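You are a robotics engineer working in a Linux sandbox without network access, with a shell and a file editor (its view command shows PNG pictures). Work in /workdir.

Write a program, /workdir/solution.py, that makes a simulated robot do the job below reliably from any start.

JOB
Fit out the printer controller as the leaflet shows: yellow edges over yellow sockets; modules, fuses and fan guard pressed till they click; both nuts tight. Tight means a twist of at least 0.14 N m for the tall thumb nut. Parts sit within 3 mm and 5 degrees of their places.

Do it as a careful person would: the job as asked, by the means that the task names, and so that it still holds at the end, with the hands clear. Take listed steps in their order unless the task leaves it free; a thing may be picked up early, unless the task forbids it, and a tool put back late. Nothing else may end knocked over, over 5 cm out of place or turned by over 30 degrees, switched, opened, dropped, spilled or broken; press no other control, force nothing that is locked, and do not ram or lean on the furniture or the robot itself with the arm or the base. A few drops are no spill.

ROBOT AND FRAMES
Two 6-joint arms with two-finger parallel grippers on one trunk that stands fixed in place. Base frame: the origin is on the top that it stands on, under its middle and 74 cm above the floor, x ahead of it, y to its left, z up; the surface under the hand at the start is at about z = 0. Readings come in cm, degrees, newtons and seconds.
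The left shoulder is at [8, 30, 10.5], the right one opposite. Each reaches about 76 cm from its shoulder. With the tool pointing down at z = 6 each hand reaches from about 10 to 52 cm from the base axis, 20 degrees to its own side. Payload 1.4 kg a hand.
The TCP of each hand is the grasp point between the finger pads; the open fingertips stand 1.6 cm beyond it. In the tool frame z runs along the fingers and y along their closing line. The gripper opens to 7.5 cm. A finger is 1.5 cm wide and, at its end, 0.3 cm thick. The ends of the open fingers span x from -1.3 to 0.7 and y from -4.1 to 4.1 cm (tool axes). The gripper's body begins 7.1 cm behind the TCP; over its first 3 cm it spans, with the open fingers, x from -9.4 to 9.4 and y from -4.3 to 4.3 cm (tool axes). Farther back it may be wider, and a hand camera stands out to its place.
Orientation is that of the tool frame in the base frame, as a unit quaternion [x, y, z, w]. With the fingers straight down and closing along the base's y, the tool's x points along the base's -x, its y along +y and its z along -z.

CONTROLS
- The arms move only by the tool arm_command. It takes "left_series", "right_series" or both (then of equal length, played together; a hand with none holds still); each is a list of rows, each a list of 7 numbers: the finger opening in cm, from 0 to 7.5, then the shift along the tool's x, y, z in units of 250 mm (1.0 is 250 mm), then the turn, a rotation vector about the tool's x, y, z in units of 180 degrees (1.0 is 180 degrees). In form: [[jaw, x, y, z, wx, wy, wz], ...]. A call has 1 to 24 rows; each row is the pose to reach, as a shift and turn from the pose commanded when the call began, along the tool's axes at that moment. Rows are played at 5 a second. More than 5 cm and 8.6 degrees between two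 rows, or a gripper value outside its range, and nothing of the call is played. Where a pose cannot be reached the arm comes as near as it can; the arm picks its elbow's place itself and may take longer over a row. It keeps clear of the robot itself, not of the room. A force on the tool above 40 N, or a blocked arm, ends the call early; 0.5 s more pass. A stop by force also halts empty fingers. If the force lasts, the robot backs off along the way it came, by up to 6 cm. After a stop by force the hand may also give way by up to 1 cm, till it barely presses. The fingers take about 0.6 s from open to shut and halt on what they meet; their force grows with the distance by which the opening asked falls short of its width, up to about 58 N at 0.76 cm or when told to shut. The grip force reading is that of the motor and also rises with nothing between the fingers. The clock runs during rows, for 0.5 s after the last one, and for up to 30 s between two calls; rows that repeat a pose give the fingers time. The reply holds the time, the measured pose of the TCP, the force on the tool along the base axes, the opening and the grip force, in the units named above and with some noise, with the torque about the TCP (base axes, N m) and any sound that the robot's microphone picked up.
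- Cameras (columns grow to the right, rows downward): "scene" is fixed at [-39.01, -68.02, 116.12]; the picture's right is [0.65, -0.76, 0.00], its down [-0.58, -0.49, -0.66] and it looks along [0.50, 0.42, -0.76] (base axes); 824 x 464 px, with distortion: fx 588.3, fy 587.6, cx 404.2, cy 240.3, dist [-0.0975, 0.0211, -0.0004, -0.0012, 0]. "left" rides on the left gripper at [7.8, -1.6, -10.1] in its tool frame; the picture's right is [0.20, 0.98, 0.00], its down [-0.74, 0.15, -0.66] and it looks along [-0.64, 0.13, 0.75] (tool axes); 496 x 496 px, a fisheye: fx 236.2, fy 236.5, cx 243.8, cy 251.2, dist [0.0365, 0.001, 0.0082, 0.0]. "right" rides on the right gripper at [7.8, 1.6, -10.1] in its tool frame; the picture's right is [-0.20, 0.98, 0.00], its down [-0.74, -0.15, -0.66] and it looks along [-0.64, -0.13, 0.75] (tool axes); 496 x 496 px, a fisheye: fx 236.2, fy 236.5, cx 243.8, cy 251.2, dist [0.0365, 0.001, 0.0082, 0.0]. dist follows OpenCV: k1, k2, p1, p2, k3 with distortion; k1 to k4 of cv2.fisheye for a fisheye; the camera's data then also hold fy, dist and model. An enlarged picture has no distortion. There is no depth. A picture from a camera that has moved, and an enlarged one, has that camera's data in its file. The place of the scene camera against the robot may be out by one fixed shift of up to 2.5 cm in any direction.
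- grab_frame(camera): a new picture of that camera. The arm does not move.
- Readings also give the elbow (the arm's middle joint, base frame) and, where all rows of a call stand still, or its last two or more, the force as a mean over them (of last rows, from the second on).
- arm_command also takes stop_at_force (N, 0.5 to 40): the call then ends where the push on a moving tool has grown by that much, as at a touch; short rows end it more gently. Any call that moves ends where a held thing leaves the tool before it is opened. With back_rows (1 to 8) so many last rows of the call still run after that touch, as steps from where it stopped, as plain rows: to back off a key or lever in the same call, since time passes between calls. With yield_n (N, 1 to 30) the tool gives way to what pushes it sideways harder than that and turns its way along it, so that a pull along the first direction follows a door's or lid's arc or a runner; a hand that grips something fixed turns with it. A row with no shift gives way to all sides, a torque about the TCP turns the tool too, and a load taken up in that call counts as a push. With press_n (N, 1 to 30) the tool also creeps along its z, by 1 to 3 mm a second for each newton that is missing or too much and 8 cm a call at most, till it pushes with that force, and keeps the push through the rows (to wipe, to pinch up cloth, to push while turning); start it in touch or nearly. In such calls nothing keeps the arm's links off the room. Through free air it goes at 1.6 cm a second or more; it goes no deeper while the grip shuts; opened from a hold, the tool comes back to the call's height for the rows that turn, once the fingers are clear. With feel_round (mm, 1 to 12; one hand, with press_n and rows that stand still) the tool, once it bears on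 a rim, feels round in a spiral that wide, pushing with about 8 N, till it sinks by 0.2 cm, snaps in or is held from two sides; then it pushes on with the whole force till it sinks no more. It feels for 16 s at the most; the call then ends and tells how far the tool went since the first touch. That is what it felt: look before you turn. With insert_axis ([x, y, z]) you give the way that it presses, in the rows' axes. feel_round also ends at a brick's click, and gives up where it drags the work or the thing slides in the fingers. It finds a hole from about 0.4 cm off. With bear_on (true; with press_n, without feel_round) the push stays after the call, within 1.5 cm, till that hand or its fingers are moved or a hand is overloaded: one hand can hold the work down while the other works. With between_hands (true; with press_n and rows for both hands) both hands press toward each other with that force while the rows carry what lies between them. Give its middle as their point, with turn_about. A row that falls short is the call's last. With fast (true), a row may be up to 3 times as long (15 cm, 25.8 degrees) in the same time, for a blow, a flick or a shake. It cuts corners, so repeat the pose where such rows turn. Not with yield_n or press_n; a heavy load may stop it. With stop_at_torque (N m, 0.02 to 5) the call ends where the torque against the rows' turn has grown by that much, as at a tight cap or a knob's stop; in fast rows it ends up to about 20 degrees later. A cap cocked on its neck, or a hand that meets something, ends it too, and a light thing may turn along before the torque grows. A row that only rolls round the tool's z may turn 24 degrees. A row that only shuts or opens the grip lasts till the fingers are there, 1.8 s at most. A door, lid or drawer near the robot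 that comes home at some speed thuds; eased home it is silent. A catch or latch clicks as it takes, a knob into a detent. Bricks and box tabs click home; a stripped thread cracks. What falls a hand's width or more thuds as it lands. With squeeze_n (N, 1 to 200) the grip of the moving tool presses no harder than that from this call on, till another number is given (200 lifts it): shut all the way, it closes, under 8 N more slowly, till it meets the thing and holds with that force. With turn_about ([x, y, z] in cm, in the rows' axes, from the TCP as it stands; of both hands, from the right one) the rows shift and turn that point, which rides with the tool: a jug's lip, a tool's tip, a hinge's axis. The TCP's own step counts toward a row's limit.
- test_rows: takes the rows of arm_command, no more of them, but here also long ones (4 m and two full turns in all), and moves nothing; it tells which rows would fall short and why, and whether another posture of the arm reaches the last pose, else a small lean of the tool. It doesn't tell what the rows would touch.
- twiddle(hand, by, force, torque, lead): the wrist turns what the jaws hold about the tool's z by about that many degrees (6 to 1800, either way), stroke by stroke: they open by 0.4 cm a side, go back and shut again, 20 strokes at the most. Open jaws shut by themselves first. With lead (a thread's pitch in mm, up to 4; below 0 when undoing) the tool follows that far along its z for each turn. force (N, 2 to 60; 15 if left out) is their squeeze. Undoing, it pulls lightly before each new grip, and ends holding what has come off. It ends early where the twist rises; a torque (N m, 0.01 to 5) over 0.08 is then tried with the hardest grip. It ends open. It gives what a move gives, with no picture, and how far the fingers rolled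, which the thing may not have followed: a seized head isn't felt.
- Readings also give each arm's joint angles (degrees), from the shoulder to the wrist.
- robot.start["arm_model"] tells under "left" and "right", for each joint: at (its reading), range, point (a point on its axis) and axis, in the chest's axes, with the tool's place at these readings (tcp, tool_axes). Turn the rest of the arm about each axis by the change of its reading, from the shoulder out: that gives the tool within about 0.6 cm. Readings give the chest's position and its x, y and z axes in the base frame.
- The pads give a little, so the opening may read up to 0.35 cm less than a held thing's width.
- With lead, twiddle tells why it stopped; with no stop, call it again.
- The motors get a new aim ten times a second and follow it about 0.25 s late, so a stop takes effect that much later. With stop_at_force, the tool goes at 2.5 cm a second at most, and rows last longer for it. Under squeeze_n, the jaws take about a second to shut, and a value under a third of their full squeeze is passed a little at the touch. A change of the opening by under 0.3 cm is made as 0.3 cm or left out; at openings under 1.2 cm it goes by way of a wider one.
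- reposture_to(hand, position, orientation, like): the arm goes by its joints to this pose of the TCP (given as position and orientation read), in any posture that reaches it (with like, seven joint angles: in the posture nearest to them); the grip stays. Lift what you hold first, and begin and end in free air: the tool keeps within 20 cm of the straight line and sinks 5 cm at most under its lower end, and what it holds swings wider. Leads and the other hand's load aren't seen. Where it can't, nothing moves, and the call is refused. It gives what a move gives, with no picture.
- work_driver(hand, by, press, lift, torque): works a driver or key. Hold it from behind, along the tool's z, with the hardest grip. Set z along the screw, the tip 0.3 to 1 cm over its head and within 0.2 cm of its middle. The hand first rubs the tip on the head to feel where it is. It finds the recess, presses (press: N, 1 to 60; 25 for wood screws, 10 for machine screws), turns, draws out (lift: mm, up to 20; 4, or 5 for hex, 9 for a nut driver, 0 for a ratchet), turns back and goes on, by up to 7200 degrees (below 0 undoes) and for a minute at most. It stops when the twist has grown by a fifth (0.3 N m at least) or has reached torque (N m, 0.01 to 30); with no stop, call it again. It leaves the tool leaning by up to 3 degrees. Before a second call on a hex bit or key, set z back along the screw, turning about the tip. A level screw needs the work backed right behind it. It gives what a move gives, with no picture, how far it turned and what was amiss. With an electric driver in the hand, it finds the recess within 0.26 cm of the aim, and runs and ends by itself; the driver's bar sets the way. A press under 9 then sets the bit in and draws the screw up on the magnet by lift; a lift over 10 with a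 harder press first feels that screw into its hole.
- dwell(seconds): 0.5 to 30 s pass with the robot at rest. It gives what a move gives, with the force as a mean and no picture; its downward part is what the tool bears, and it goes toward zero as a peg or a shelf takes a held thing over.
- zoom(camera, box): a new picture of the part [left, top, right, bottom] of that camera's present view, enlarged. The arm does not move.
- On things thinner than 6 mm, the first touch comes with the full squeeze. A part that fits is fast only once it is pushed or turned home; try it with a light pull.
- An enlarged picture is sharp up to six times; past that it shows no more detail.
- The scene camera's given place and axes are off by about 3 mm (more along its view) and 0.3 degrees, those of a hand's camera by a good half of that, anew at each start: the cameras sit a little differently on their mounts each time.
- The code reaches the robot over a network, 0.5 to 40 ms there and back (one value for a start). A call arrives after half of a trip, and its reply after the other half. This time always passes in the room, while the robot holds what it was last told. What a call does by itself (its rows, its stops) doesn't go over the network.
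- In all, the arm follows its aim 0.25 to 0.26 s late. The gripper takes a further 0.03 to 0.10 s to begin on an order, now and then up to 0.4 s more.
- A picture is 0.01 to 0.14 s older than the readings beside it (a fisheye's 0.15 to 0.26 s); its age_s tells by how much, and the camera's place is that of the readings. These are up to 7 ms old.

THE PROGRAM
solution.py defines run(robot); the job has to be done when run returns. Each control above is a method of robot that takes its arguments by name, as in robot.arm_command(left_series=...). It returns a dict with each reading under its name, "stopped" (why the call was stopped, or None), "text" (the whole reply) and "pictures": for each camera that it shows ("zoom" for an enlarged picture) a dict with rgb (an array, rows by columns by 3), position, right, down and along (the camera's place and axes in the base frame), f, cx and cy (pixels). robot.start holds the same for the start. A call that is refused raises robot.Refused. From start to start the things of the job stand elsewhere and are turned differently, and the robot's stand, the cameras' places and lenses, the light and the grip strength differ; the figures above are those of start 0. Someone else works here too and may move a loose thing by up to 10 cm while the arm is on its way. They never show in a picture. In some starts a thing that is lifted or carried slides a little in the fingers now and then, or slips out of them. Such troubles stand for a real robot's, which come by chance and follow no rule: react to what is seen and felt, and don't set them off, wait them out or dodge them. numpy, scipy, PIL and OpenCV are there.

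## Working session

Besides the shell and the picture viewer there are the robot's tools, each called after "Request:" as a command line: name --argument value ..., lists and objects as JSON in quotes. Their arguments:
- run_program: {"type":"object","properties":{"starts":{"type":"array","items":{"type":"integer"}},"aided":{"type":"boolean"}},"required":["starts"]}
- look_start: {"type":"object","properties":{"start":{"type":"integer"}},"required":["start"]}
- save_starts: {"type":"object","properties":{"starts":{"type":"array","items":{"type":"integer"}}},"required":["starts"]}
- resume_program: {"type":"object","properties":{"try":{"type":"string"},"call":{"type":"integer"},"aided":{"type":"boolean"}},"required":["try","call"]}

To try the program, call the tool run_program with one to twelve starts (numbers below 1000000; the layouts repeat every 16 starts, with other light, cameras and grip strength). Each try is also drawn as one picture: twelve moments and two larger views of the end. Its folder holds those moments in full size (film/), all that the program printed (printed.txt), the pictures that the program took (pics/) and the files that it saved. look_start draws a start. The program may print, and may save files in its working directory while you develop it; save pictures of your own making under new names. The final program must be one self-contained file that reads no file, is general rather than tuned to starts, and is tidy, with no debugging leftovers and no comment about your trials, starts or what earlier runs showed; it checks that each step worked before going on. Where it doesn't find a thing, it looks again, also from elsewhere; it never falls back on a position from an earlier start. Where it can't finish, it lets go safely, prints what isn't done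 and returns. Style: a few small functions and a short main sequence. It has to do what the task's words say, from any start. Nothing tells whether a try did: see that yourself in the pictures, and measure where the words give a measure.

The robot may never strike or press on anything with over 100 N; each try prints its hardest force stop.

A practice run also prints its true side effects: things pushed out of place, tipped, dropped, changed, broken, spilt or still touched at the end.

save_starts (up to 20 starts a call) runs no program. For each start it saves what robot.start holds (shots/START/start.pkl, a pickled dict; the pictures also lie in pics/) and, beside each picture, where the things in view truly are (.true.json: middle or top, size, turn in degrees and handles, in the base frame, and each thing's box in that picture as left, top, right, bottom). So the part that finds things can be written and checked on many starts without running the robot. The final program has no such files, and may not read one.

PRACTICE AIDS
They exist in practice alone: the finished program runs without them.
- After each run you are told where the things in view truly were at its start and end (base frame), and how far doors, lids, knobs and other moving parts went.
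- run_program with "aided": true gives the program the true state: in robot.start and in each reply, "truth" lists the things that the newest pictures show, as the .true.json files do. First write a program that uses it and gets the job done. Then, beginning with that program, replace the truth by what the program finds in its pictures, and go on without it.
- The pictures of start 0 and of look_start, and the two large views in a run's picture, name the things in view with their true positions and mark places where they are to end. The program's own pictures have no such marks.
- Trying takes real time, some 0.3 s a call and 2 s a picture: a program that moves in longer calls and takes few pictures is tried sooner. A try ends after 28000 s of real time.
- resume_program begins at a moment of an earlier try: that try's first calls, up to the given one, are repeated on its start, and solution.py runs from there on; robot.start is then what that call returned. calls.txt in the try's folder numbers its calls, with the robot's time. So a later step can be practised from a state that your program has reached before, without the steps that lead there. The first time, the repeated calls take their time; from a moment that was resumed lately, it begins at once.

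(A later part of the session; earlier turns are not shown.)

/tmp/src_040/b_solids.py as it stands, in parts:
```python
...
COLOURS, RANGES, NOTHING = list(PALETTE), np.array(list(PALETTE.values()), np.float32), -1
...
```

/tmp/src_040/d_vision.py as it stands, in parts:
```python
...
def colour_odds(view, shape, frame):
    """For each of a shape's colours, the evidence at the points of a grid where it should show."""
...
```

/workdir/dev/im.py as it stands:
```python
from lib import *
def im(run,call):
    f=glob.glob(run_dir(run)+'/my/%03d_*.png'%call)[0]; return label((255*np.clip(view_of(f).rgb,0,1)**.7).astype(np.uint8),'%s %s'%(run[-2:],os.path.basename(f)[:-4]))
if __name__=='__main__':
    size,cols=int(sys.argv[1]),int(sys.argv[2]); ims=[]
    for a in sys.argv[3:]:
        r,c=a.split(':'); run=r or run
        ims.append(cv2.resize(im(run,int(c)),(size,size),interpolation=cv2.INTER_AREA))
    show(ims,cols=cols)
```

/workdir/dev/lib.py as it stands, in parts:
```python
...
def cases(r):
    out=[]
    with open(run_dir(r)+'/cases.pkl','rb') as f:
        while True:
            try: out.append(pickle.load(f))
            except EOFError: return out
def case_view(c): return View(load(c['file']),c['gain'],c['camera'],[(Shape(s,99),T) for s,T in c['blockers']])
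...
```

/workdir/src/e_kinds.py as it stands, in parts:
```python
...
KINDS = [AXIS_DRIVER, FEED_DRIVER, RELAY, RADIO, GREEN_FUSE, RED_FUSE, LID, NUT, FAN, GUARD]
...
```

Request:
run_program --starts '[317,318,321,323,325,327,329,330,331,336,338,342]'

```text
start 317: the program ran to its end; ended at 2310 s after 1198 calls; force stops 0; side effects: none; picture: runs/042_start317/film.png
truly, at the start (base frame, cm): controller lid middle [41.3, -55.8, 3.1], turned 71.0 degrees; cooling fan middle [20.6, -35.8, 0.5], turned -9.0 degrees; axis driver middle [24.2, 36.1, 0.7], turned -113.0 degrees; axis driver middle [56.7, 26.8, 0.7], turned 82.0 degrees; axis driver middle [52.5, 21.8, 0.7], turned -169.0 degrees; feed driver middle [21.3, 24.9, 0.7], turned -84.0 degrees; heater relay middle [31.0, 10.0, 1.4], turned -84.0 degrees; heater relay middle [45.8, -2.1, 0.8], turned 35.0 degrees; radio module middle [48.2, 32.0, 0.8], turned -38.0 degrees; red fuse middle [49.1, -12.0, 0.2], turned 17.0 degrees; green fuse middle [36.9, 19.1, 0.8], turned -21.0 degrees; fan guard middle [16.0, -14.0, 0.4], turned -70.0 degrees; tall thumb nut middle [24.0, -27.7, 1.0], turned -172.0 degrees; tall thumb nut middle [26.4, -52.1, 1.0], turned -23.0 degrees; parts pad middle [34.1, 19.4, 0.3], turned -93.0 degrees; fuse holder middle [46.0, 17.0, 0.6], turned -90.0 degrees
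truly, at the end (base frame, cm): controller lid middle [34.1, -10.1, 4.7], turned 90.0 degrees; cooling fan middle [34.0, -10.1, 6.6], turned 0.0 degrees; fan guard middle [34.1, -10.1, 7.5], turned -90.0 degrees; tall thumb nut middle [34.0, -0.8, 4.1], turned -104.0 degrees; tall thumb nut middle [34.0, -19.2, 4.1], turned -24.0 degrees; parts pad middle [34.1, 19.4, 0.3], turned -94.0 degrees; fuse holder middle [46.0, 17.0, 0.6], turned -90.0 degrees; filament carton middle [63.0, 50.0, 10.3], turned -87.0 degrees
042_start317 t 2310 real 3777 calls 1198

start 318: the program ran to its end; ended at 2870 s after 1427 calls; force stops 0; side effects: none; picture: runs/042_start318/film.png
truly, at the start (base frame, cm): controller lid middle [48.0, -58.5, 3.1], turned -17.0 degrees; cooling fan middle [12.8, -62.6, 0.5], turned -134.0 degrees; axis driver middle [20.8, -12.4, 0.7], turned 16.0 degrees; axis driver middle [16.6, 10.6, 0.7], turned -149.0 degrees; axis driver middle [35.7, 16.1, 1.3], turned -103.0 degrees; feed driver middle [29.1, -35.3, 0.7], turned 176.0 degrees; heater relay middle [39.1, 24.4, 0.8], turned 103.0 degrees; heater relay middle [41.9, -16.5, 1.2], turned -5.0 degrees; radio module middle [51.8, 23.6, 0.8], turned -58.0 degrees; red fuse middle [54.6, 12.5, 0.2], turned -105.0 degrees; green fuse middle [35.2, 21.4, 0.2], turned -21.0 degrees; fan guard middle [39.8, -40.6, 0.4], turned -57.0 degrees; tall thumb nut middle [18.1, -53.1, 1.0], turned -38.0 degrees; tall thumb nut middle [27.5, -43.8, 1.0], turned -115.0 degrees; filament carton middle [63.0, 40.0, 10.3], turned -87.0 degrees; fuse holder middle [46.0, 7.0, 0.6], turned -90.0 degrees
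truly, at the end (base frame, cm): controller lid middle [34.0, -20.0, 4.7], turned -90.0 degrees; cooling fan middle [34.1, -19.9, 7.2], turned 90.0 degrees; axis driver middle [36.6, -18.2, 2.7], turned -90.0 degrees; fan guard middle [39.8, -40.6, 0.4], turned -57.0 degrees; tall thumb nut middle [34.0, -29.2, 4.1], turned -62.0 degrees; tall thumb nut middle [34.0, -10.8, 4.1], turned -121.0 degrees; filament carton middle [63.0, 40.0, 10.3], turned -87.0 degrees; parts pad middle [32.0, 6.2, 0.3], turned -86.0 degrees; fuse holder middle [46.0, 7.0, 0.6], turned -90.0 degrees
Stopped, as a part lies out of reach. Not fitted: fan, fan guard
042_start318 t 2870 real 4277 calls 1427

start 321: the program ran to its end; ended at 3006 s after 1539 calls; force stops 0; side effects: none; picture: runs/042_start321/film.png
truly, at the start (base frame, cm): controller lid middle [50.4, -56.6, 3.1], turned 171.0 degrees; cooling fan middle [21.4, -65.6, 0.5], turned 165.0 degrees; axis driver middle [12.4, -6.9, 0.7], turned 79.0 degrees; axis driver middle [39.8, 10.9, 1.3], turned 49.0 degrees; axis driver middle [43.9, -27.3, 0.7], turned 65.0 degrees; feed driver middle [19.2, -0.2, 0.7], turned 127.0 degrees; heater relay middle [46.7, -9.2, 0.8], turned 61.0 degrees; heater relay middle [17.7, -16.5, 0.8], turned 76.0 degrees; radio module middle [27.1, 1.1, 1.0], turned 142.0 degrees; red fuse middle [25.5, 21.2, 0.2], turned -43.0 degrees; green fuse middle [45.1, -15.6, 0.2], turned -100.0 degrees; fan guard middle [30.9, -60.6, 0.4], turned -90.0 degrees; tall thumb nut middle [10.3, -52.6, 1.0], turned -158.0 degrees; tall thumb nut middle [30.3, -46.8, 1.0], turned -166.0 degrees; leaflet middle [60.2, -24.9, 13.3], turned -90.0 degrees; filament carton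 middle [63.0, 40.0, 10.3], turned -87.0 degrees
truly, at the end (base frame, cm): controller lid middle [34.1, -20.1, 4.7], turned -90.0 degrees; cooling fan middle [34.1, -20.1, 6.6], turned 0.0 degrees; fan guard middle [34.1, -20.1, 7.5], turned 90.0 degrees; tall thumb nut middle [34.0, -10.8, 4.1], turned 75.0 degrees; tall thumb nut middle [34.0, -29.2, 4.1], turned -54.0 degrees; filament carton middle [63.0, 40.0, 10.3], turned -87.0 degrees; leaflet middle [60.2, -24.9, 13.3], turned -90.0 degrees; parts pad middle [34.0, 7.0, 0.3], turned -90.0 degrees; fuse holder middle [46.0, 7.0, 0.6], turned -90.0 degrees
042_start321 t 3006 real 4798 calls 1539

start 323: the program ran to its end; ended at 2747 s after 1347 calls; force stops 0; side effects: none; picture: runs/042_start323/film.png
truly, at the start (base frame, cm): controller lid middle [52.3, -39.3, 3.1], turned -137.0 degrees; cooling fan middle [33.9, -41.5, 0.5], turned 67.0 degrees; axis driver middle [34.5, 15.4, 0.7], turned -131.0 degrees; axis driver middle [48.0, 14.1, 0.7], turned 150.0 degrees; axis driver middle [44.9, 8.7, 0.7], turned 122.0 degrees; feed driver middle [24.8, 12.3, 0.7], turned -61.0 degrees; heater relay middle [52.4, 28.6, 0.8], turned -97.0 degrees; heater relay middle [50.1, -9.4, 0.8], turned 73.0 degrees; radio module middle [18.6, 17.6, 0.8], turned 93.0 degrees; red fuse middle [29.4, 42.1, 0.2], turned 89.0 degrees; green fuse middle [20.0, 6.1, 0.2], turned -142.0 degrees; fan guard middle [24.9, -23.6, 0.4], turned 13.0 degrees; tall thumb nut middle [17.7, -14.9, 1.0], turned -27.0 degrees; tall thumb nut middle [20.2, -34.5, 1.0], turned 115.0 degrees; parts pad middle [34.0, 27.0, 0.3], turned -90.0 degrees; fuse holder middle [46.0, 27.0, 0.6], turned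 -90.0 degrees
truly, at the end (base frame, cm): controller lid middle [34.0, -0.1, 4.7], turned -90.0 degrees; cooling fan middle [34.1, -0.1, 6.6], turned 89.0 degrees; fan guard middle [24.9, -23.6, 0.4], turned 13.0 degrees; tall thumb nut middle [34.0, -9.2, 4.1], turned -89.0 degrees; tall thumb nut middle [34.0, 9.2, 4.1], turned -117.0 degrees; parts pad middle [34.0, 27.0, 0.3], turned -90.0 degrees; fuse holder middle [46.0, 27.0, 0.6], turned -90.0 degrees; filament carton middle [63.0, 60.0, 10.3], turned -87.0 degrees
Stopped, as a part isn't to be found. Not fitted: fan, fan guard
042_start323 t 2747 real 4314 calls 1347

start 325: the program ran to its end; ended at 1621 s after 836 calls; force stops 0; side effects: none; picture: runs/042_start325/film.png
truly, at the start (base frame, cm): controller lid middle [54.5, -48.1, 3.1], turned -88.0 degrees; cooling fan middle [26.6, -48.3, 0.5], turned -165.0 degrees; axis driver middle [44.2, 7.1, 0.7], turned -169.0 degrees; axis driver middle [44.5, 30.9, 0.7], turned 64.0 degrees; axis driver middle [44.1, -2.0, 1.0], turned -33.0 degrees; feed driver middle [27.0, 25.7, 1.1], turned -153.0 degrees; heater relay middle [37.4, 21.9, 1.4], turned -16.0 degrees; radio module middle [26.0, 30.7, 0.8], turned -178.0 degrees; red fuse middle [19.8, -5.0, 0.2], turned 94.0 degrees; green fuse middle [13.2, 4.0, 0.2], turned -82.0 degrees; fan guard middle [21.5, -21.1, 0.4], turned -18.0 degrees; tall thumb nut middle [40.6, -35.2, 1.0], turned 170.0 degrees; tall thumb nut middle [20.0, -37.2, 1.0], turned 116.0 degrees; parts pad middle [34.2, 17.2, 0.3], turned -89.0 degrees; fuse holder middle [46.0, 17.0, 0.6], turned -90.0 degrees; leaflet middle [60.7, -7.4, 13.3], turned -93.0 degrees
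truly, at the end (base frame, cm): controller lid middle [54.5, -48.1, 3.1], turned -88.0 degrees; cooling fan middle [26.6, -48.3, 0.5], turned -165.0 degrees; axis driver middle [36.6, -11.8, 2.7], turned -90.0 degrees; feed driver middle [36.6, -15.4, 2.7], turned -90.0 degrees; radio module middle [31.7, -11.9, 2.2], turned -90.0 degrees; fan guard middle [21.5, -21.1, 0.4], turned -18.0 degrees; tall thumb nut middle [40.6, -35.2, 1.0], turned 170.0 degrees; tall thumb nut middle [20.0, -37.2, 1.0], turned 116.0 degrees; parts pad middle [34.2, 17.2, 0.3], turned -89.0 degrees; fuse holder middle [46.0, 17.0, 0.6], turned -90.0 degrees; filament carton middle [63.0, 50.0, 10.3], turned -87.0 degrees
Stopped, as a part isn't to be found. Not fitted: green fuse, red fuse, lid, thumb nut, thumb nut, fan, fan guard
042_start325 t 1621 real 2304 calls 836

start 327: the program ran to its end; ended at 917 s after 405 calls; force stops 0; side effects: none; picture: runs/042_start327/film.png
truly, at the start (base frame, cm): controller lid middle [35.9, -30.4, 3.1], turned 158.0 degrees; cooling fan middle [30.2, -11.6, 0.5], turned 13.0 degrees; axis driver middle [25.3, 17.0, 0.9], turned -180.0 degrees; axis driver middle [26.4, 31.8, 1.0], turned 170.0 degrees; axis driver middle [49.1, 46.4, 0.7], turned 175.0 degrees; feed driver middle [28.8, -5.7, 0.7], turned 85.0 degrees; heater relay middle [23.8, 21.9, 0.8], turned -49.0 degrees; heater relay middle [20.8, 13.9, 0.8], turned -138.0 degrees; radio module middle [56.3, 37.2, 0.8], turned -81.0 degrees; red fuse middle [44.7, 20.5, 0.2], turned 90.0 degrees; green fuse middle [17.1, 18.4, 0.2], turned 91.0 degrees; fan guard middle [13.7, -9.2, 0.4], turned -128.0 degrees; tall thumb nut middle [40.9, -15.5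, 1.0], turned -140.0 degrees; tall thumb nut middle [23.7, -3.4, 1.0], turned -43.0 degrees; fuse holder middle [46.0, 37.0, 0.6], turned -90.0 degrees; parts pad middle [34.5, 39.9, 0.3], turned -90.0 degrees
truly, at the end (base frame, cm): controller lid middle [35.9, -30.4, 3.1], turned 158.0 degrees; cooling fan middle [30.2, -11.6, 0.5], turned 13.0 degrees; axis driver middle [36.6, 11.8, 2.7], turned -90.0 degrees; axis driver middle [36.6, 15.4, 2.7], turned -90.0 degrees; axis driver middle [15.5, 1.0, 1.2], turned 154.0 degrees; feed driver middle [28.8, -5.7, 0.7], turned 85.0 degrees; heater relay middle [23.8, 21.9, 0.8], turned -49.0 degrees; heater relay middle [20.8, 13.9, 0.8], turned -138.0 degrees; radio module middle [56.3, 37.2, 0.8], turned -81.0 degrees; red fuse middle [44.7, 20.5, 0.2], turned 90.0 degrees; green fuse middle [17.1, 18.4, 0.2], turned 91.0 degrees; fan guard middle [13.7, -9.2, 0.4], turned -128.0 degrees; tall thumb nut middle [40.9, -15.5, 1.0], turned -140.0 degrees; tall thumb nut middle [23.7, -3.4, 1.0], turned -43.0 degrees; parts pad middle [34.5, 39.9, 0.3], turned -90.0 degrees; fuse holder middle [46.0, 37.0, 0.6], turned -90.0 degrees
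Stopped, as a part isn't to be found. Not fitted: axis driver, feed driver, relay, relay, radio, green fuse, red fuse, lid, thumb nut, thumb nut, fan, fan guard
042_start327 t 916 real 1470 calls 405

start 329: the program ran to its end; ended at 2341 s after 1187 calls; force stops 0; side effects: none; picture: runs/042_start329/film.png
truly, at the start (base frame, cm): controller lid middle [51.2, -28.8, 3.1], turned -93.0 degrees; cooling fan middle [38.1, -33.3, 0.5], turned 70.0 degrees; axis driver middle [47.1, -5.3, 0.7], turned -18.0 degrees; axis driver middle [16.7, 13.7, 0.7], turned 84.0 degrees; axis driver middle [20.0, 28.1, 0.7], turned -50.0 degrees; feed driver middle [36.8, 16.0, 0.9], turned -90.0 degrees; heater relay middle [26.5, 28.9, 1.0], turned -160.0 degrees; heater relay middle [19.4, -0.5, 0.8], turned 97.0 degrees; radio module middle [57.3, 33.2, 0.8], turned 152.0 degrees; red fuse middle [35.2, 22.5, 0.8], turned -130.0 degrees; green fuse middle [46.0, 22.1, 0.5], turned -177.0 degrees; fan guard middle [12.2, -42.8, 0.4], turned -153.0 degrees; tall thumb nut middle [25.8, -21.3, 1.0], turned -141.0 degrees; tall thumb nut middle [45.0, -43.6, 1.0], turned -40.0 degrees; parts pad middle [34.0, 27.0, 0.3], turned -90.0 degrees; fuse holder middle [48.8, 22.8, 0.6], turned -86.0 degrees
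truly, at the end (base frame, cm): controller lid middle [34.0, 0.0, 4.7], turned -90.0 degrees; cooling fan middle [34.0, 0.1, 6.6], turned 90.0 degrees; axis driver middle [36.6, -1.8, 2.7], turned -90.0 degrees; axis driver middle [36.6, 5.4, 2.7], turned -90.0 degrees; axis driver middle [36.6, 1.8, 2.7], turned -90.0 degrees; feed driver middle [36.6, -5.4, 2.7], turned -90.0 degrees; heater relay middle [31.6, 1.8, 2.6], turned -90.0 degrees; heater relay middle [31.6, 5.4, 2.7], turned -90.0 degrees; radio module middle [31.7, -1.9, 2.2], turned -90.0 degrees; red fuse middle [33.0, -5.6, 2.4], turned -90.0 degrees; green fuse middle [30.4, -5.6, 2.4], turned 90.0 degrees; fan guard middle [34.0, 0.0, 7.5], turned -90.0 degrees; tall thumb nut middle [34.0, 9.2, 4.1], turned -99.0 degrees; parts pad middle [34.0, 27.0, 0.3], turned -90.0 degrees; fuse holder middle [48.4, 22.7, 0.6], turned -86.0 degrees; filament carton middle [63.0, 60.0, 10.3], turned -87.0 degrees
042_start329 t 2340 real 3464 calls 1187

start 330: the program ran to its end; ended at 2524 s after 1322 calls; force stops 0; side effects: none; picture: runs/042_start330/film.png
truly, at the start (base frame, cm): controller lid middle [44.0, -18.0, 3.1], turned -90.0 degrees; cooling fan middle [10.9, -13.3, 0.5], turned -64.0 degrees; axis driver middle [36.3, 25.0, 0.7], turned -169.0 degrees; axis driver middle [20.1, 19.8, 0.7], turned 21.0 degrees; axis driver middle [29.6, 50.3, 0.7], turned -121.0 degrees; feed driver middle [47.7, 12.5, 0.7], turned -93.0 degrees; heater relay middle [43.0, 19.9, 1.0], turned 20.0 degrees; heater relay middle [48.4, 25.8, 0.8], turned -72.0 degrees; radio module middle [19.6, 41.1, 0.8], turned -8.0 degrees; red fuse middle [59.8, 26.7, 0.2], turned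 -27.0 degrees; green fuse middle [56.3, 39.9, 0.2], turned 76.0 degrees; fan guard middle [26.5, -17.0, 0.4], turned 14.0 degrees; tall thumb nut middle [26.8, -25.9, 1.0], turned -112.0 degrees; tall thumb nut middle [21.4, -10.1, 1.0], turned 16.0 degrees; parts pad middle [34.0, 37.0, 0.3], turned -90.0 degrees; fuse holder middle [46.0, 37.0, 0.6], turned -90.0 degrees
truly, at the end (base frame, cm): controller lid middle [34.0, 9.9, 4.7], turned -90.0 degrees; cooling fan middle [34.0, 10.0, 6.6], turned 90.0 degrees; axis driver middle [36.6, 15.4, 2.7], turned -90.0 degrees; axis driver middle [36.6, 11.8, 2.7], turned -90.0 degrees; axis driver middle [36.6, 8.2, 2.7], turned -90.0 degrees; heater relay middle [31.6, 11.8, 2.6], turned -90.0 degrees; radio module middle [31.7, 8.1, 2.2], turned -90.0 degrees; red fuse middle [33.0, 4.4, 2.4], turned 90.0 degrees; fan guard middle [34.0, 9.9, 7.5], turned 90.0 degrees; tall thumb nut middle [34.0, 19.2, 4.1], turned 74.0 degrees; tall thumb nut middle [34.0, 0.8, 4.1], turned -113.0 degrees; parts pad middle [34.0, 37.0, 0.3], turned -90.0 degrees; fuse holder middle [46.0, 37.0, 0.6], turned -90.0 degrees
042_start330 t 2524 real 3864 calls 1322

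start 331: the program ran to its end; ended at 2039 s after 1074 calls; force stops 0; side effects: none; picture: runs/042_start331/film.png
truly, at the start (base frame, cm): controller lid middle [46.7, -30.5, 3.1], turned 71.0 degrees; cooling fan middle [33.2, -31.1, 0.5], turned -20.0 degrees; axis driver middle [41.2, 15.1, 1.1], turned -156.0 degrees; axis driver middle [45.5, 24.9, 0.7], turned -142.0 degrees; axis driver middle [28.3, 49.4, 1.1], turned 85.0 degrees; feed driver middle [27.4, 33.7, 1.3], turned -47.0 degrees; heater relay middle [36.7, 22.1, 1.2], turned 90.0 degrees; heater relay middle [32.1, 21.5, 1.2], turned 172.0 degrees; radio module middle [25.4, 7.5, 0.9], turned 45.0 degrees; red fuse middle [46.0, 19.8, 0.2], turned 97.0 degrees; green fuse middle [22.8, 44.4, 0.8], turned 31.0 degrees; fan guard middle [45.2, -7.4, 0.4], turned 68.0 degrees; tall thumb nut middle [32.4, -17.9, 1.0], turned -167.0 degrees; tall thumb nut middle [22.3, -4.7, 1.0], turned 134.0 degrees; fuse holder middle [46.0, 37.0, 0.6], turned -90.0 degrees; parts pad middle [25.4, 39.2, 0.3], turned -60.0 degrees
truly, at the end (base frame, cm): controller lid middle [34.1, 9.9, 4.7], turned 90.0 degrees; cooling fan middle [34.0, 9.9, 6.6], turned 90.0 degrees; axis driver middle [36.6, 15.4, 2.7], turned -90.0 degrees; axis driver middle [36.6, 11.8, 2.7], turned -90.0 degrees; axis driver middle [36.6, 8.2, 2.7], turned -90.0 degrees; heater relay middle [31.6, 11.8, 2.7], turned -90.0 degrees; heater relay middle [31.6, 15.4, 2.7], turned -90.0 degrees; radio module middle [31.7, 8.1, 2.2], turned -90.0 degrees; red fuse middle [33.0, 4.4, 2.4], turned 90.0 degrees; fan guard middle [34.1, 9.9, 7.5], turned 90.0 degrees; tall thumb nut middle [34.0, 0.8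, 4.1], turned -54.0 degrees; tall thumb nut middle [34.0, 19.2, 4.1], turned 92.0 degrees; parts pad middle [25.5, 39.1, 0.3], turned -60.0 degrees; fuse holder middle [46.0, 37.0, 0.6], turned -90.0 degrees
042_start331 t 2039 real 3023 calls 1074

start 336: the program ran to its end; ended at 2342 s after 1198 calls; force stops 0; side effects: none; picture: runs/042_start336/film.png
truly, at the start (base frame, cm): controller lid middle [48.5, -33.7, 3.1], turned 110.0 degrees; cooling fan middle [10.4, -6.1, 0.5], turned -170.0 degrees; axis driver middle [7.0, 6.8, 0.7], turned 106.0 degrees; axis driver middle [41.2, 8.3, 0.7], turned -105.0 degrees; axis driver middle [33.0, 45.3, 0.7], turned -69.0 degrees; feed driver middle [20.9, 34.7, 1.0], turned -177.0 degrees; heater relay middle [16.8, 3.7, 0.8], turned -5.0 degrees; heater relay middle [12.5, 10.3, 0.8], turned -154.0 degrees; radio module middle [33.5, 26.2, 1.4], turned 63.0 degrees; red fuse middle [31.4, 13.0, 0.4], turned -129.0 degrees; green fuse middle [43.6, 15.7, 0.2], turned -80.0 degrees; fan guard middle [23.1, -40.4, 0.4], turned -151.0 degrees; tall thumb nut middle [18.5, -1.9, 1.0], turned 164.0 degrees; tall thumb nut middle [31.3, -23.3, 1.0], turned 96.0 degrees; fuse holder middle [41.0, 27.0, 0.6], turned -90.0 degrees; parts pad middle [27.7, 26.6, 0.3], turned -96.0 degrees
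truly, at the end (base frame, cm): controller lid middle [29.1, -0.1, 4.7], turned -90.0 degrees; cooling fan middle [29.1, -0.1, 6.6], turned 0.0 degrees; axis driver middle [31.6, 1.8, 2.7], turned -90.0 degrees; axis driver middle [31.6, 5.4, 2.7], turned -90.0 degrees; heater relay middle [26.6, 5.4, 2.7], turned -90.0 degrees; heater relay middle [26.6, 1.8, 2.7], turned -90.0 degrees; radio module middle [26.7, -1.9, 2.2], turned -91.0 degrees; red fuse middle [28.0, -5.6, 2.4], turned 90.0 degrees; fan guard middle [29.1, -0.1, 7.5], turned -90.0 degrees; tall thumb nut middle [29.0, -9.2, 4.1], turned 160.0 degrees; tall thumb nut middle [29.0, 9.2, 4.1], turned -53.0 degrees; parts pad middle [27.8, 26.6, 0.3], turned -96.0 degrees; fuse holder middle [41.0, 27.0, 0.6], turned -90.0 degrees; filament carton middle [58.0, 60.0, 10.3], turned -87.0 degrees
042_start336 t 2342 real 3938 calls 1198

start 338: the program ran to its end; ended at 2781 s after 1402 calls; force stops 0; side effects: none; picture: runs/042_start338/film.png
truly, at the start (base frame, cm): controller lid middle [44.7, -26.9, 3.1], turned -94.0 degrees; cooling fan middle [40.7, -42.7, 0.5], turned -88.0 degrees; axis driver middle [14.5, 14.1, 0.7], turned 120.0 degrees; axis driver middle [12.4, 7.9, 0.7], turned 48.0 degrees; axis driver middle [41.0, 5.5, 1.1], turned 81.0 degrees; feed driver middle [58.3, 18.8, 0.7], turned 23.0 degrees; heater relay middle [49.4, 2.8, 0.8], turned 42.0 degrees; heater relay middle [20.6, 7.1, 0.8], turned -133.0 degrees; radio module middle [25.9, -8.3, 0.9], turned -11.0 degrees; red fuse middle [56.8, 35.5, 0.2], turned 100.0 degrees; green fuse middle [23.2, 14.0, 0.2], turned 76.0 degrees; fan guard middle [22.1, -24.4, 0.4], turned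 -118.0 degrees; tall thumb nut middle [19.2, -17.2, 1.0], turned 109.0 degrees; tall thumb nut middle [13.4, -18.8, 1.0], turned -7.0 degrees; parts pad middle [34.0, 27.0, 0.3], turned -90.0 degrees; fuse holder middle [46.0, 27.0, 0.6], turned -90.0 degrees
truly, at the end (base frame, cm): controller lid middle [34.0, 0.0, 4.7], turned -90.0 degrees; cooling fan middle [34.0, -0.1, 6.6], turned -90.0 degrees; axis driver middle [36.6, -1.8, 2.7], turned -90.0 degrees; fan guard middle [34.0, 0.0, 7.5], turned -90.0 degrees; tall thumb nut middle [34.0, 9.2, 4.1], turned 10.0 degrees; tall thumb nut middle [34.0, -9.2, 4.1], turned -97.0 degrees; parts pad middle [34.0, 27.0, 0.3], turned -90.0 degrees; fuse holder middle [46.0, 27.0, 0.6], turned -90.0 degrees; filament carton middle [63.0, 60.0, 10.3], turned -87.0 degrees
042_start338 t 2781 real 4135 calls 1402

start 342: the program ran to its end; ended at 2228 s after 1112 calls; force stops 0; side effects: none; picture: runs/042_start342/film.png
truly, at the start (base frame, cm): controller lid middle [48.5, -14.4, 3.1], turned 165.0 degrees; cooling fan middle [16.0, 16.6, 0.5], turned -115.0 degrees; axis driver middle [28.6, 53.0, 1.3], turned -125.0 degrees; axis driver middle [11.5, 50.5, 0.7], turned 167.0 degrees; axis driver middle [35.4, 37.7, 0.7], turned -117.0 degrees; feed driver middle [33.7, 32.9, 0.9], turned 76.0 degrees; heater relay middle [45.7, 25.7, 0.8], turned -18.0 degrees; radio module middle [28.5, 31.7, 0.9], turned 66.0 degrees; red fuse middle [19.5, 59.7, 0.2], turned -19.0 degrees; green fuse middle [39.8, 51.4, 0.8], turned 59.0 degrees; fan guard middle [11.3, 6.9, 0.4], turned -165.0 degrees; tall thumb nut middle [20.8, 2.1, 1.0], turned -144.0 degrees; tall thumb nut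 middle [26.6, 2.0, 1.0], turned 156.0 degrees; fuse holder middle [46.0, 47.0, 0.6], turned -90.0 degrees; leaflet middle [63.2, 30.1, 13.3], turned -84.0 degrees; parts pad middle [34.4, 51.9, 0.3], turned -91.0 degrees
truly, at the end (base frame, cm): controller lid middle [34.0, 20.0, 4.7], turned -90.0 degrees; cooling fan middle [34.0, 20.1, 6.6], turned 0.0 degrees; fan guard middle [34.0, 20.0, 7.5], turned -90.0 degrees; tall thumb nut middle [34.0, 29.2, 4.1], turned -22.0 degrees; tall thumb nut middle [34.0, 10.8, 4.1], turned -90.0 degrees; parts pad middle [34.4, 51.9, 0.3], turned -91.0 degrees; fuse holder middle [46.0, 47.0, 0.6], turned -90.0 degrees; leaflet middle [63.2, 30.1, 13.3], turned -84.0 degrees
042_start342 t 2228 real 3344 calls 1112
```

```bash
cd /workdir/dev; for r in 318 323; do s=$(ls ../runs/042_start$r/bench12_*); s=${s##*_}; s=${s%.pkl}; echo == $r; ./lg 042_start$r $s $((s+170)) 'STEP|SETBACK|miss|= ident|press_n|stopped|release|= press|lay_down|chart_anew' 150 2>/dev/null | cut -c1-140| head -52; done
```

```text
== 318
1328 miss [.09 -0. -.01] [.2 -.8 .3] v2 held [.35 -.02 7.76 z(-.02 .00 -1.00)]
1328 STEP 12
1331 = identify (fan, [12.87 -63.25 .15 z(.01 .02 1.00)])
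1337 r 4 press_n 1 j5.42 g5.44 f0 p [10.9 -64.35 2.36] F [0 0 -1]
1348 miss [.12 .18 3.52] [.4 .4 -.2] v2 held [.16 .01 1.70 z(.01 -.01 -1.00)]
1353 miss [-.06 .01 1.94] [-.1 .1 -0.] v2 held [.17 .01 1.69 z(.01 -.01 -1.00)]
1354 r 12 press_n 4 j.00 g3.91 f55 p [34.06 -18.92 8.09] F [0 0 1]
1356 miss [.04 .05 .19] [.1 .2 .2] v2 held [.16 .02 1.71 z(.01 -.02 -1.00)]
1357 r 8 press_n 1 j.00 g3.91 f55 p [34.07 -18.89 7.83] F [0 0 5]
1359 miss [.04 .03 -.02] [-.2 .1 .1] v2 held [.18 .02 1.67 z(.00 -.01 -1.00)]
1359 = press_home True
1363 miss [-.05 -.03 .58] [-4.1 5.7 -.2] v2 held [.22 .17 3.86 z(-.06 -.11 -.99)]
1366 miss [-.05 -.02 .57] [-4. 5.8 -.1] v2 held [.23 .19 3.91 z(-.06 -.11 -.99)]
1366 SETBACK it hasnt stayed in its place
1371 = identify (fan, [34.07 -20.09 6.57 z(.10 .07 .99)])
1371 SETBACK a part lies out of reach
1374 = identify (fan, [34.15 -20.16 6.59 z(.10 .07 .99)])
1374 SETBACK a part lies out of reach
1377 = identify (fan, [33.99 -20.13 6.67 z(.10 .07 .99)])
1377 SETBACK a part lies out of reach
1380 = identify (fan, [34.04 -20.05 6.59 z(.09 .07 .99)])
1380 SETBACK a part lies out of reach
1383 = identify (fan, [33.96 -20.18 6.66 z(.10 .07 .99)])
1383 SETBACK a part lies out of reach
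1386 = identify (fan, [34.06 -20.15 6.64 z(.10 .06 .99)])
1386 SETBACK a part lies out of reach
1389 = identify (fan, [34.21 -20.02 6.69 z(.09 .07 .99)])
1389 SETBACK a part lies out of reach
1392 = identify (fan, [34.30 -20.34 6.67 z(.10 .07 .99)])
1392 SETBACK a part lies out of reach
1395 = identify (fan, [34.17 -20.35 6.64 z(.10 .07 .99)])
1395 SETBACK a part lies out of reach
1398 = identify (fan, [33.98 -20.25 6.58 z(.10 .07 .99)])
1398 SETBACK a part lies out of reach
1401 = identify (fan, [33.83 -20.20 6.56 z(.11 .08 .99)])
1401 SETBACK a part lies out of reach
1404 = identify (fan, [33.96 -20.01 6.60 z(.11 .08 .99)])
1404 SETBACK a part lies out of reach
1407 = identify (fan, [34.11 -20.12 6.55 z(.10 .08 .99)])
1407 SETBACK a part lies out of reach
1411 = identify (fan, [33.86 -20.20 6.58 z(.11 .07 .99)])
1411 SETBACK a part lies out of reach
1414 = identify (fan, [34.07 -20.37 6.64 z(.10 .08 .99)])
1414 SETBACK a part lies out of reach
1417 = identify (fan, [34.28 -20.29 6.71 z(.10 .08 .99)])
1417 SETBACK a part lies out of reach
1420 = identify (fan, [34.24 -20.18 6.65 z(.10 .07 .99)])
1420 SETBACK a part lies out of reach
1423 = identify (fan, [33.96 -20.12 6.62 z(.11 .08 .99)])
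1423 SETBACK a part lies out of reach
1426 = identify (fan, [33.96 -20.12 6.68 z(.11 .08 .99)])
1426 SETBACK a part lies out of reach
== 323
1067 miss [.06 -.01 -.04] [.9 .2 .4] v2 held [-.14 -.10 7.90 z(.01 -.00 -1.00)]
1067 STEP 12
1071 = identify (fan, [33.92 -42.10 -.06 z(-.00 .01 1.00)])
1086 miss [-.2 .27 3.74] [.5 .3 .8] v2 held [-.12 .01 1.82 z(-.22 -.00 -.97)]
1091 miss [.03 .06 1.87] [-.3 -.3 -.5] v2 held [-.13 .01 1.85 z(-.22 .00 -.97)]
1092 r 12 press_n 4 j.00 g3.90 f55 p [33.7 -.8 7.98] F [1 2 1]
1094 miss [-.02 -.02 .07] [-.6 -.6 -.5] v2 held [-.15 -.00 1.89 z(-.22 .01 -.98)]
1095 r 8 press_n 1 j.00 g3.90 f56 p [33.73 -.76 7.97] F [-1 -1 0]
1097 miss [.01 .01 .05] [-.1 -.4 -.4] v2 held [-.14 -.00 1.87 z(-.22 .00 -.97)]
1097 = press_home True
1099 r 7 j4.70 g4.68 f0 p [33.21 -.67 10.54] F [0 0 -1] stopped in row 3 (right hand) the held thing left the tool
1099 SETBACK stopped in row 3 (right hand) the held thing left the tool
1103 = identify (None, None)
1103 chart_anew
1137 = identify (None, None)
1140 = identify (None, None)
1143 = identify (None, None)
1146 = identify (None, None)
1150 = identify (None, None)
1153 = identify (None, None)
1153 chart_anew
1188 = identify (None, None)
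1191 = identify (None, None)
1194 = identify (None, None)
1197 = identify (fan, [37.12 -72.07 2.16 z(-.00 .86 -.52)])
1199 SETBACK a part is out of sight
1201 SETBACK a part is out of sight
1204 = identify (None, None)
1216 = identify (None, None)
1216 chart_anew
```

```bash
cd /workdir/dev; echo == 325; s=$(ls ../runs/042_start325/bench7_*); s=${s##*_}; s=${s%.pkl}; ./lg 042_start325 $s 900 'STEP|SETBACK|miss|= ident|inspect .*\[|stopped|lay_down|chart_anew|heard' 110 2>/dev/null | head -44; echo == 327; s=$(ls ../runs/042_start327/bench2_*); s=${s##*_}; s=${s%.pkl};  ./lg 042_start327 $s 900 'STEP|SETBACK|miss|= ident|inspect .*\[|stopped|lay_down|chart_anew|heard|search drv' 110 2>/dev/null | head -40
```

```text
== 325
606 miss [-.03 -.01 -.03] [.1 -1.6 -.3] v2 held [.14 -.00 4.49 z(-.40 .01 -.92)]
606 STEP 7
606 inspect left green fuse [13.25 4.5 .6]
610 = identify (green fuse, [14.32 4.02 .02 z(-.99 -.12 .11)])
610 = inspect [14.32 4.02 .02 z(-.99 -.12 .11)]
625 SETBACK the fingers didnt meet a part
625 inspect left green fuse [13.39 3.9 .33]
628 = identify (None, None)
635 inspect right green fuse [19.75 -5. .6]
638 = identify (None, None)
638 inspect right green fuse [19.75 -37. .6]
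641 = identify (None, None)
641 inspect right green fuse [26.5 -48.5 .6]
644 = identify (None, None)
644 inspect right green fuse [40.5 -35. .6]
647 = identify (None, None)
647 chart_anew
675 inspect right green fuse [6. -4. .6]
678 = identify (green fuse, [4.54 -1.85 .12 z(.18 -.98 .03)])
678 = inspect [4.54 -1.85 .12 z(.18 -.98 .03)]
678 SETBACK a part lies out of reach
678 inspect right green fuse [4.71 -2.77 .35]
681 = identify (None, None)
687 inspect right green fuse [40.5 -35.5 .6]
690 = identify (None, None)
690 inspect right green fuse [20.25 -4.75 .6]
693 = identify (None, None)
693 inspect left green fuse [27.25 62.5 .6]
696 = identify (None, None)
696 inspect right green fuse [19.5 -37. .6]
699 = identify (None, None)
699 inspect right green fuse [26.5 -48.5 .6]
702 = identify (None, None)
702 inspect left green fuse [5. 6.5 .6]
705 = identify (None, None)
705 chart_anew
735 inspect left green fuse [64.75 14.5 .6]
739 = identify (None, None)
739 inspect right green fuse [40.25 -35.5 .6]
742 = identify (None, None)
742 inspect right green fuse [20. -37.25 .6]
745 = identify (None, None)
745 inspect right green fuse [20.5 -5.25 .6]
749 = identify (None, None)
== 327
164 miss [.03 0. -.01] [0. -.8 .1] v2 held [.31 .12 5.13 z(-.40 .00 -.92)]
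164 STEP 2
164 inspect left drv [48.75 47. .6]
168 ~ search drv <[50.34 46.71 .99 z(-.98 .08 -.18)] .55>
168 = identify (drv, [50.34 46.71 .99 z(-.98 .08 -.18)])
168 = inspect [50.34 46.71 .99 z(-.98 .08 -.18)]
178 lay_down left
183 inspect right drv [16.89 -.1 .6]
187 ~ search drv <[15.52 .91 2.43 z(.00 .00 -1.00)] .38>
187 = identify (None, None)
194 inspect left drv [55.5 37.25 .6]
197 ~ search drv <[57.59 38.00 .83 z(-.99 -.17 -.03)] .14>
197 = identify (radio, [56.21 37.47 .12 z(.01 -.00 1.00)])
197 inspect right drv [22.75 -2.25 .6]
201 ~ search drv <[23.66 -2.97 1.26 z(.26 .08 -.96)] .17>
201 = identify (nut, [22.41 -2.09 .89 z(.73 -.68 .01)])
201 inspect right drv [41. -15.75 .6]
204 ~ search drv <[40.75 -16.15 .95 z(.20 -.15 -.97)] .15>
204 = identify (nut, [42.42 -14.21 1.42 z(-.70 -.70 -.15)])
204 inspect left drv [24.5 21.5 .6]
208 ~ search drv <[23.72 22.15 .64 z(.30 .16 -.94)] .10>
208 = identify (relay, [24.49 20.99 .84 z(-.65 .76 -.01)])
208 inspect left drv [20. 13.25 .6]
211 ~ search drv <[20.92 14.00 2.50 z(.02 .10 -.99)] .14>
211 = identify (relay, [19.79 12.97 .88 z(.74 .67 -.01)])
211 inspect left drv [17.25 18.25 .6]
214 ~ search drv <[17.79 17.12 .70 z(-.19 .98 .03)] .03>
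214 = identify (None, None)
214 inspect right drv [26.75 -62.25 .6]
217 ~ search drv <[27.79 -63.82 3.06 z(-.01 .04 -1.00)] .01>
217 = identify (None, None)
217 inspect right drv [28.75 -5.25 .6]
221 ~ search drv <[28.68 -6.94 .88 z(.08 .98 -.17)] .51>
221 = identify (None, None)
221 inspect right drv [22. -2. .6]
224 ~ search drv <[23.14 -2.39 1.17 z(.14 .15 -.98)] .14>
224 = identify (nut, [22.41 -2.11 1.01 z(.74 -.67 -.00)])
224 chart_anew
254 inspect left drv [55.75 37.25 .6]
257 ~ search drv <[56.92 38.07 2.36 z(-.99 -.13 .02)] .16>
```

```bash
cd /workdir/dev; export OMP_NUM_THREADS=1; ./lg 042_start318 1357 1364 2 150 2>/dev/null | cut -c1-140;  ./lg 042_start323 1095 1100 2 150 2>/dev/null | cut -c1-140; ./lg 042_start325 610 626 3 150 2>/dev/null | cut -c1-140; ./lg 042_start327 177 184 2 150 2>/dev/null | cut -c1-140; ./lg 042_start327 224 900 'inspect .* drv \[1[4-7]|search drv <\[1[4-7]' 150 2>/dev/null;  python im.py 330 4 042_start327:187 042_start318:1358 :1359 :1362 :1363 :1371 042_start325:612 :614
```

```text
1357 r 8 press_n 1 j.00 g3.91 f55 p [34.07 -18.89 7.83] F [0 0 5]
1359 miss [.04 .03 -.02] [-.2 .1 .1] v2 held [.18 .02 1.67 z(.00 -.01 -1.00)]
1359 = press_home True
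1360 r 2 j4.71 g4.73 f0 p [34.19 -18.89 7.85] F [-1 0 5]
1361 r 7 j4.71 g4.73 f0 p [34.06 -18.91 10.71] F [0 1 -1]
1363 miss [-.05 -.03 .58] [-4.1 5.7 -.2] v2 held [.22 .17 3.86 z(-.06 -.11 -.99)]
1363 post_watcher
1364 l 8 j2.87 g2.86 f0 p [27.51 -3.85 23.32] F [1 0 1]
1095 r 8 press_n 1 j.00 g3.90 f56 p [33.73 -.76 7.97] F [-1 -1 0]
1097 miss [.01 .01 .05] [-.1 -.4 -.4] v2 held [-.14 -.00 1.87 z(-.22 .00 -.97)]
1097 = press_home True
1098 r 2 j4.70 g4.77 f5 p [33.65 -.77 7.81] F [2 3 1]
1099 r 7 j4.70 g4.68 f0 p [33.21 -.67 10.54] F [0 0 -1] stopped in row 3 (right hand) the held thing left the tool
1099 SETBACK stopped in row 3 (right hand) the held thing left the tool
1099 take_stock
1099 inspect left fan [46. 25.75 .6]
1100 r 16 j4.70 g4.68 f0 p [27.11 -39.31 21.49] F [1 0 1]
610 ~ search green fuse <[14.37 3.99 -.15 z(-.99 -.12 .11)] .55>
610 = identify (green fuse, [14.32 4.02 .02 z(-.99 -.12 .11)])
611 l 19 j3.30 g3.38 f0 p [14.66 4.51 4.1] F [0 0 1]
611 take_hold left green fuse [14.32 4.02 .02 z(-.99 -.12 .11)] [.9 2.8] True
612 ~ track green fuse <[14.11 4.12 .17 z(-.99 -.12 .03)] .63>
613 l 6 j3.30 g3.38 f0 p [13.99 4.43 3.16] F [1 1 -1]
614 ~ track green fuse <[14.22 4.12 .23 z(-.99 -.12 .02)] .58>
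615 l 6 j3.30 g3.38 f0 p [14.1 4.46 3.36] F [1 -1 0]
616 ~ track green fuse <[14.24 4.17 .23 z(-.99 -.12 .02)] .59>
617 l 6 j3.30 g3.38 f0 p [14.12 4.74 3.22] F [0 -2 0]
618 ~ track green fuse <[14.30 4.15 .30 z(-.99 -.13 .02)] .64>
619 l 7 j3.30 g3.35 f0 p [14.16 4.98 1.77] F [1 2 9]
620 l 6 j3.30 g3.33 f0 p [14.11 4.95 1.74] F [2 4 15]
621 l 4 press_n 1 j3.30 g3.38 f0 p [14.4 4.36 1.87] F [0 2 0]
621 = close_in [14.30 4.15 .30 z(-.99 -.13 .02)]
622 l 5 press_n 1 j3.30 g3.38 f0 p [14.47 4.21 1.77] F [-1 0 2]
623 l 2 j.00 g.00 f44 p [14.36 4.46 1.76] F [2 0 3]
624 l 2 j3.30 g3.30 f0 p [14.59 3.45 1.8] F [1 -3 4]
625 l 7 j3.30 g3.30 f0 p [14.4 4.27 5.86] F [1 0 -2]
625 SETBACK the fingers didnt meet a part
625 take_stock
625 inspect left green fuse [13.39 3.9 .33]
626 l 14 j3.30 g3.30 f0 p [13.17 10.06 11.12] F [1 0 1]
177 l 7 j.00 g1.95 f59 p [48.49 45.41 3.79] F [0 0 -1]
178 hand_over left (2.60, -1.80, 1.53)
178 lay_down left
179 l 21 j.00 g1.95 f59 p [19.58 2.44 3.14] F [1 -1 0]
180 l 14 press_n 1.5 j.00 g1.95 f59 p [19.53 2.57 2.52] F [1 0 1]
181 l 2 j2.35 g2.35 f0 p [19.54 2.5 2.48] F [1 1 1]
182 l 2 j3.45 g3.44 f0 p [19.66 2.58 2.47] F [0 1 0]
183 l 7 j3.45 g3.44 f0 p [18.87 2.79 5.44] F [0 0 -2]
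183 inspect right drv [16.89 -.1 .6]
184 l 18 j3.45 g3.44 f0 p [27.53 38.72 20.18] F [0 0 1]
257 inspect left drv [15.75 .25 .6]
260 ~ search drv <[15.22 .99 2.38 z(-.00 .00 -1.00)] .42>
283 ~ search drv <[17.30 16.20 -.15 z(.02 .94 -.33)] .03>
319 inspect left drv [16. 0. .6]
324 ~ search drv <[15.40 .93 2.37 z(.00 .00 -1.00)] .46>
389 inspect left drv [16. 1. .6]
394 ~ search drv <[15.49 .72 2.52 z(.00 -.01 -1.00)] .39>
```

View /workdir/pics/m.png

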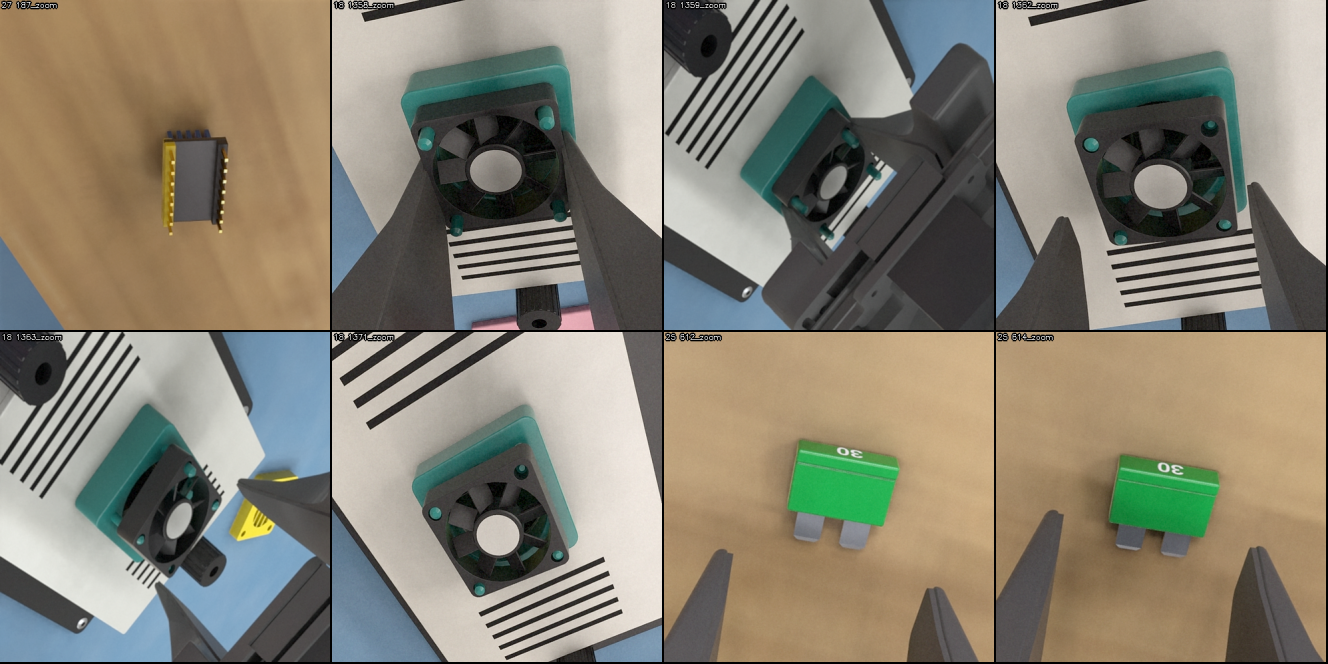

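```bash
cd /workdir/dev; export OMP_NUM_THREADS=1 OPENBLAS_NUM_THREADS=1; python - <<'E'
from lib import *
C=cases('042_start327')
for c in C:
    if c['fn']=='search' and c['call'] in (187,260,324,394):
        k=next(k for k in KINDS if k.name==c['shape']); v=case_view(c); od=colour_odds(v,k.shape,c['frame'])
        if c['share']>.2: print(c['call'],k.name,'%.2f'%c['share'],'mean %.2f'%np.concatenate(od).mean(),{str(a):(round(float(o.mean()),2) if len(o) else None,len(o)) for a,o in zip(np.array(COLOURS)[np.unique(k.shape.colours)],od)})
E
for r in 317 321 329 330 331 336 338 342 318 323; do echo "== $r: $(./lg 042_start$r 0 2000 'STEP|SETBACK|^\d+ chart_anew|^\d+ lay_down' 60 2>/dev/null | sed 's/SETBACK //; s/the fingers didnt meet a part/meet/; s/STEP /S/; s/^[0-9]* S/S/; s/lay_down .*/lay/; s/a part //' | tr '\n' ';' | cut -c1-900)"; done
```

```text
187 axis driver 0.38 mean 0.96 {'blue': (-1.86, 15), 'yellow': (2.11, 96), 'dark': (0.73, 295)}
187 relay 0.21 mean 0.81 {'yellow': (3.13, 53), 'dark': (None, 0), 'grey': (0.44, 337)}
260 axis driver 0.42 mean 1.00 {'blue': (-2.52, 12), 'yellow': (2.04, 104), 'dark': (0.78, 297)}
324 axis driver 0.46 mean 0.82 {'blue': (-1.3, 44), 'yellow': (2.27, 122), 'dark': (0.53, 295)}
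324 relay 0.27 mean 0.37 {'yellow': (2.21, 77), 'dark': (-0.55, 28), 'grey': (0.0, 315)}
324 thumb nut 0.48 mean -0.05 {'yellow': (None, 0), 'dark': (-0.06, 216), 'hole': (0.0, 29)}
394 axis driver 0.39 mean 0.61 {'blue': (-0.29, 76), 'yellow': (1.71, 141), 'dark': (0.26, 257)}
394 relay 0.20 mean -0.12 {'yellow': (1.89, 88), 'dark': (-1.99, 30), 'grey': (-0.44, 381)}
== 317: 24 chart_anew;S0;S1;160 has slipped out;S2;S3;S4;S5;S6;S7;S8;S9;S10;S11;860 lay;897 has slipped out;926 chart_anew;S12;S13;
== 321: 24 chart_anew;S0;S1;S2;S3;S4;305 has slipped out;346 chart_anew;S5;467 chart_anew;525 has slipped out;532 the arm cant make a move;534 the arm cant make a move;617 is out of sight;619 lay;S6;S7;744 lay;765 has slipped out;S8;S9;S10;956 is out of sight;958 is out of sight;981 lay;1007 is out of sight;1009 is out of sight;S11;1174 lay;1263 it cant be brought over its place;S12;S13;
== 329: 28 chart_anew;S0;S1;130 lay;S2;231 is out of sight;233 is out of sight;S3;S4;S5;431 chart_anew;S6;537 lay;S7;S8;645 lay;S9;S10;S11;924 lay;S12;S13;1143 lay;
== 330: 30 chart_anew;S0;S1;S2;220 lies otherwise than it seemed;222 lies otherwise than it seemed;S3;S4;S5;420 is out of sight;422 is out of sight;477 has slipped out;508 chart_anew;S6;S7;S8;729 lay;814 it cant be brought over its place;S9;S10;S11;S12;S13;
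== 331: 23 chart_anew;S0;S1;S2;S3;S4;S5;387 lay;S6;S7;S8;S9;S10;S11;S12;S13;
== 336: 30 chart_anew;S0;S1;123 lay;S2;S3;S4;S5;336 lies otherwise than it seemed;338 lies otherwise than it seemed;S6;S7;S8;527 meet;542 lay;S9;710 it doesnt go in;S10;S11;914 lay;S12;S13;
== 338: 32 chart_anew;S0;68 meet;81 lay;S1;S2;S3;311 lay;S4;401 lay;S5;S6;S7;S8;681 is out of sight;689 is out of sight;696 is out of sight;698 lay;S9;S10;870 lay;892 lay;S11;1066 lay;1104 chart_anew;S12;S13;
== 342: 24 chart_anew;S0;62 lay;S1;166 lay;184 lay;S2;S3;S4;371 lay;S5;460 lay;S6;S7;S8;S9;S10;S11;S12;S13;
== 318: 23 chart_anew;S0;S1;125 has slipped out;S2;202 has slipped out;S3;279 is out of sight;281 is out of sight;311 lay;S4;S5;S6;519 has slipped out;555 chart_anew;600 lay;S7;S8;719 chart_anew;862 it doesnt go in;S9;S10;984 lay;S11;1162 lay;S12;1366 it hasnt stayed in its place;1371 lies out of reach;1374 lies out of reach;1377 lies out of reach;1380 lies out of reach;1383 lies out of reach;1386 lies out of reach;1389 lies out of reach;1392 lies out of reach;1395 lies out of reach;1398 lies out of reach;1401 lies out of reach;1404 lies out of reach;1407 lies out of reach;1411 lies out of reach;1414 lies out of reach;1417 lies out of reach;1420 lies out of reach;1423 lies out of reach;1426 lies out of reach;
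== 323: 28 chart_anew;S0;S1;S2;S3;S4;311 lay;S5;S6;462 lay;S7;S8;S9;S10;S11;884 lay;S12;1099 stopped in row 3 (right hand) the held thing le;1103 chart_anew;1153 chart_anew;1199 is out of sight;1201 is out of sight;1216 chart_anew;1261 chart_anew;1303 chart_anew;
```

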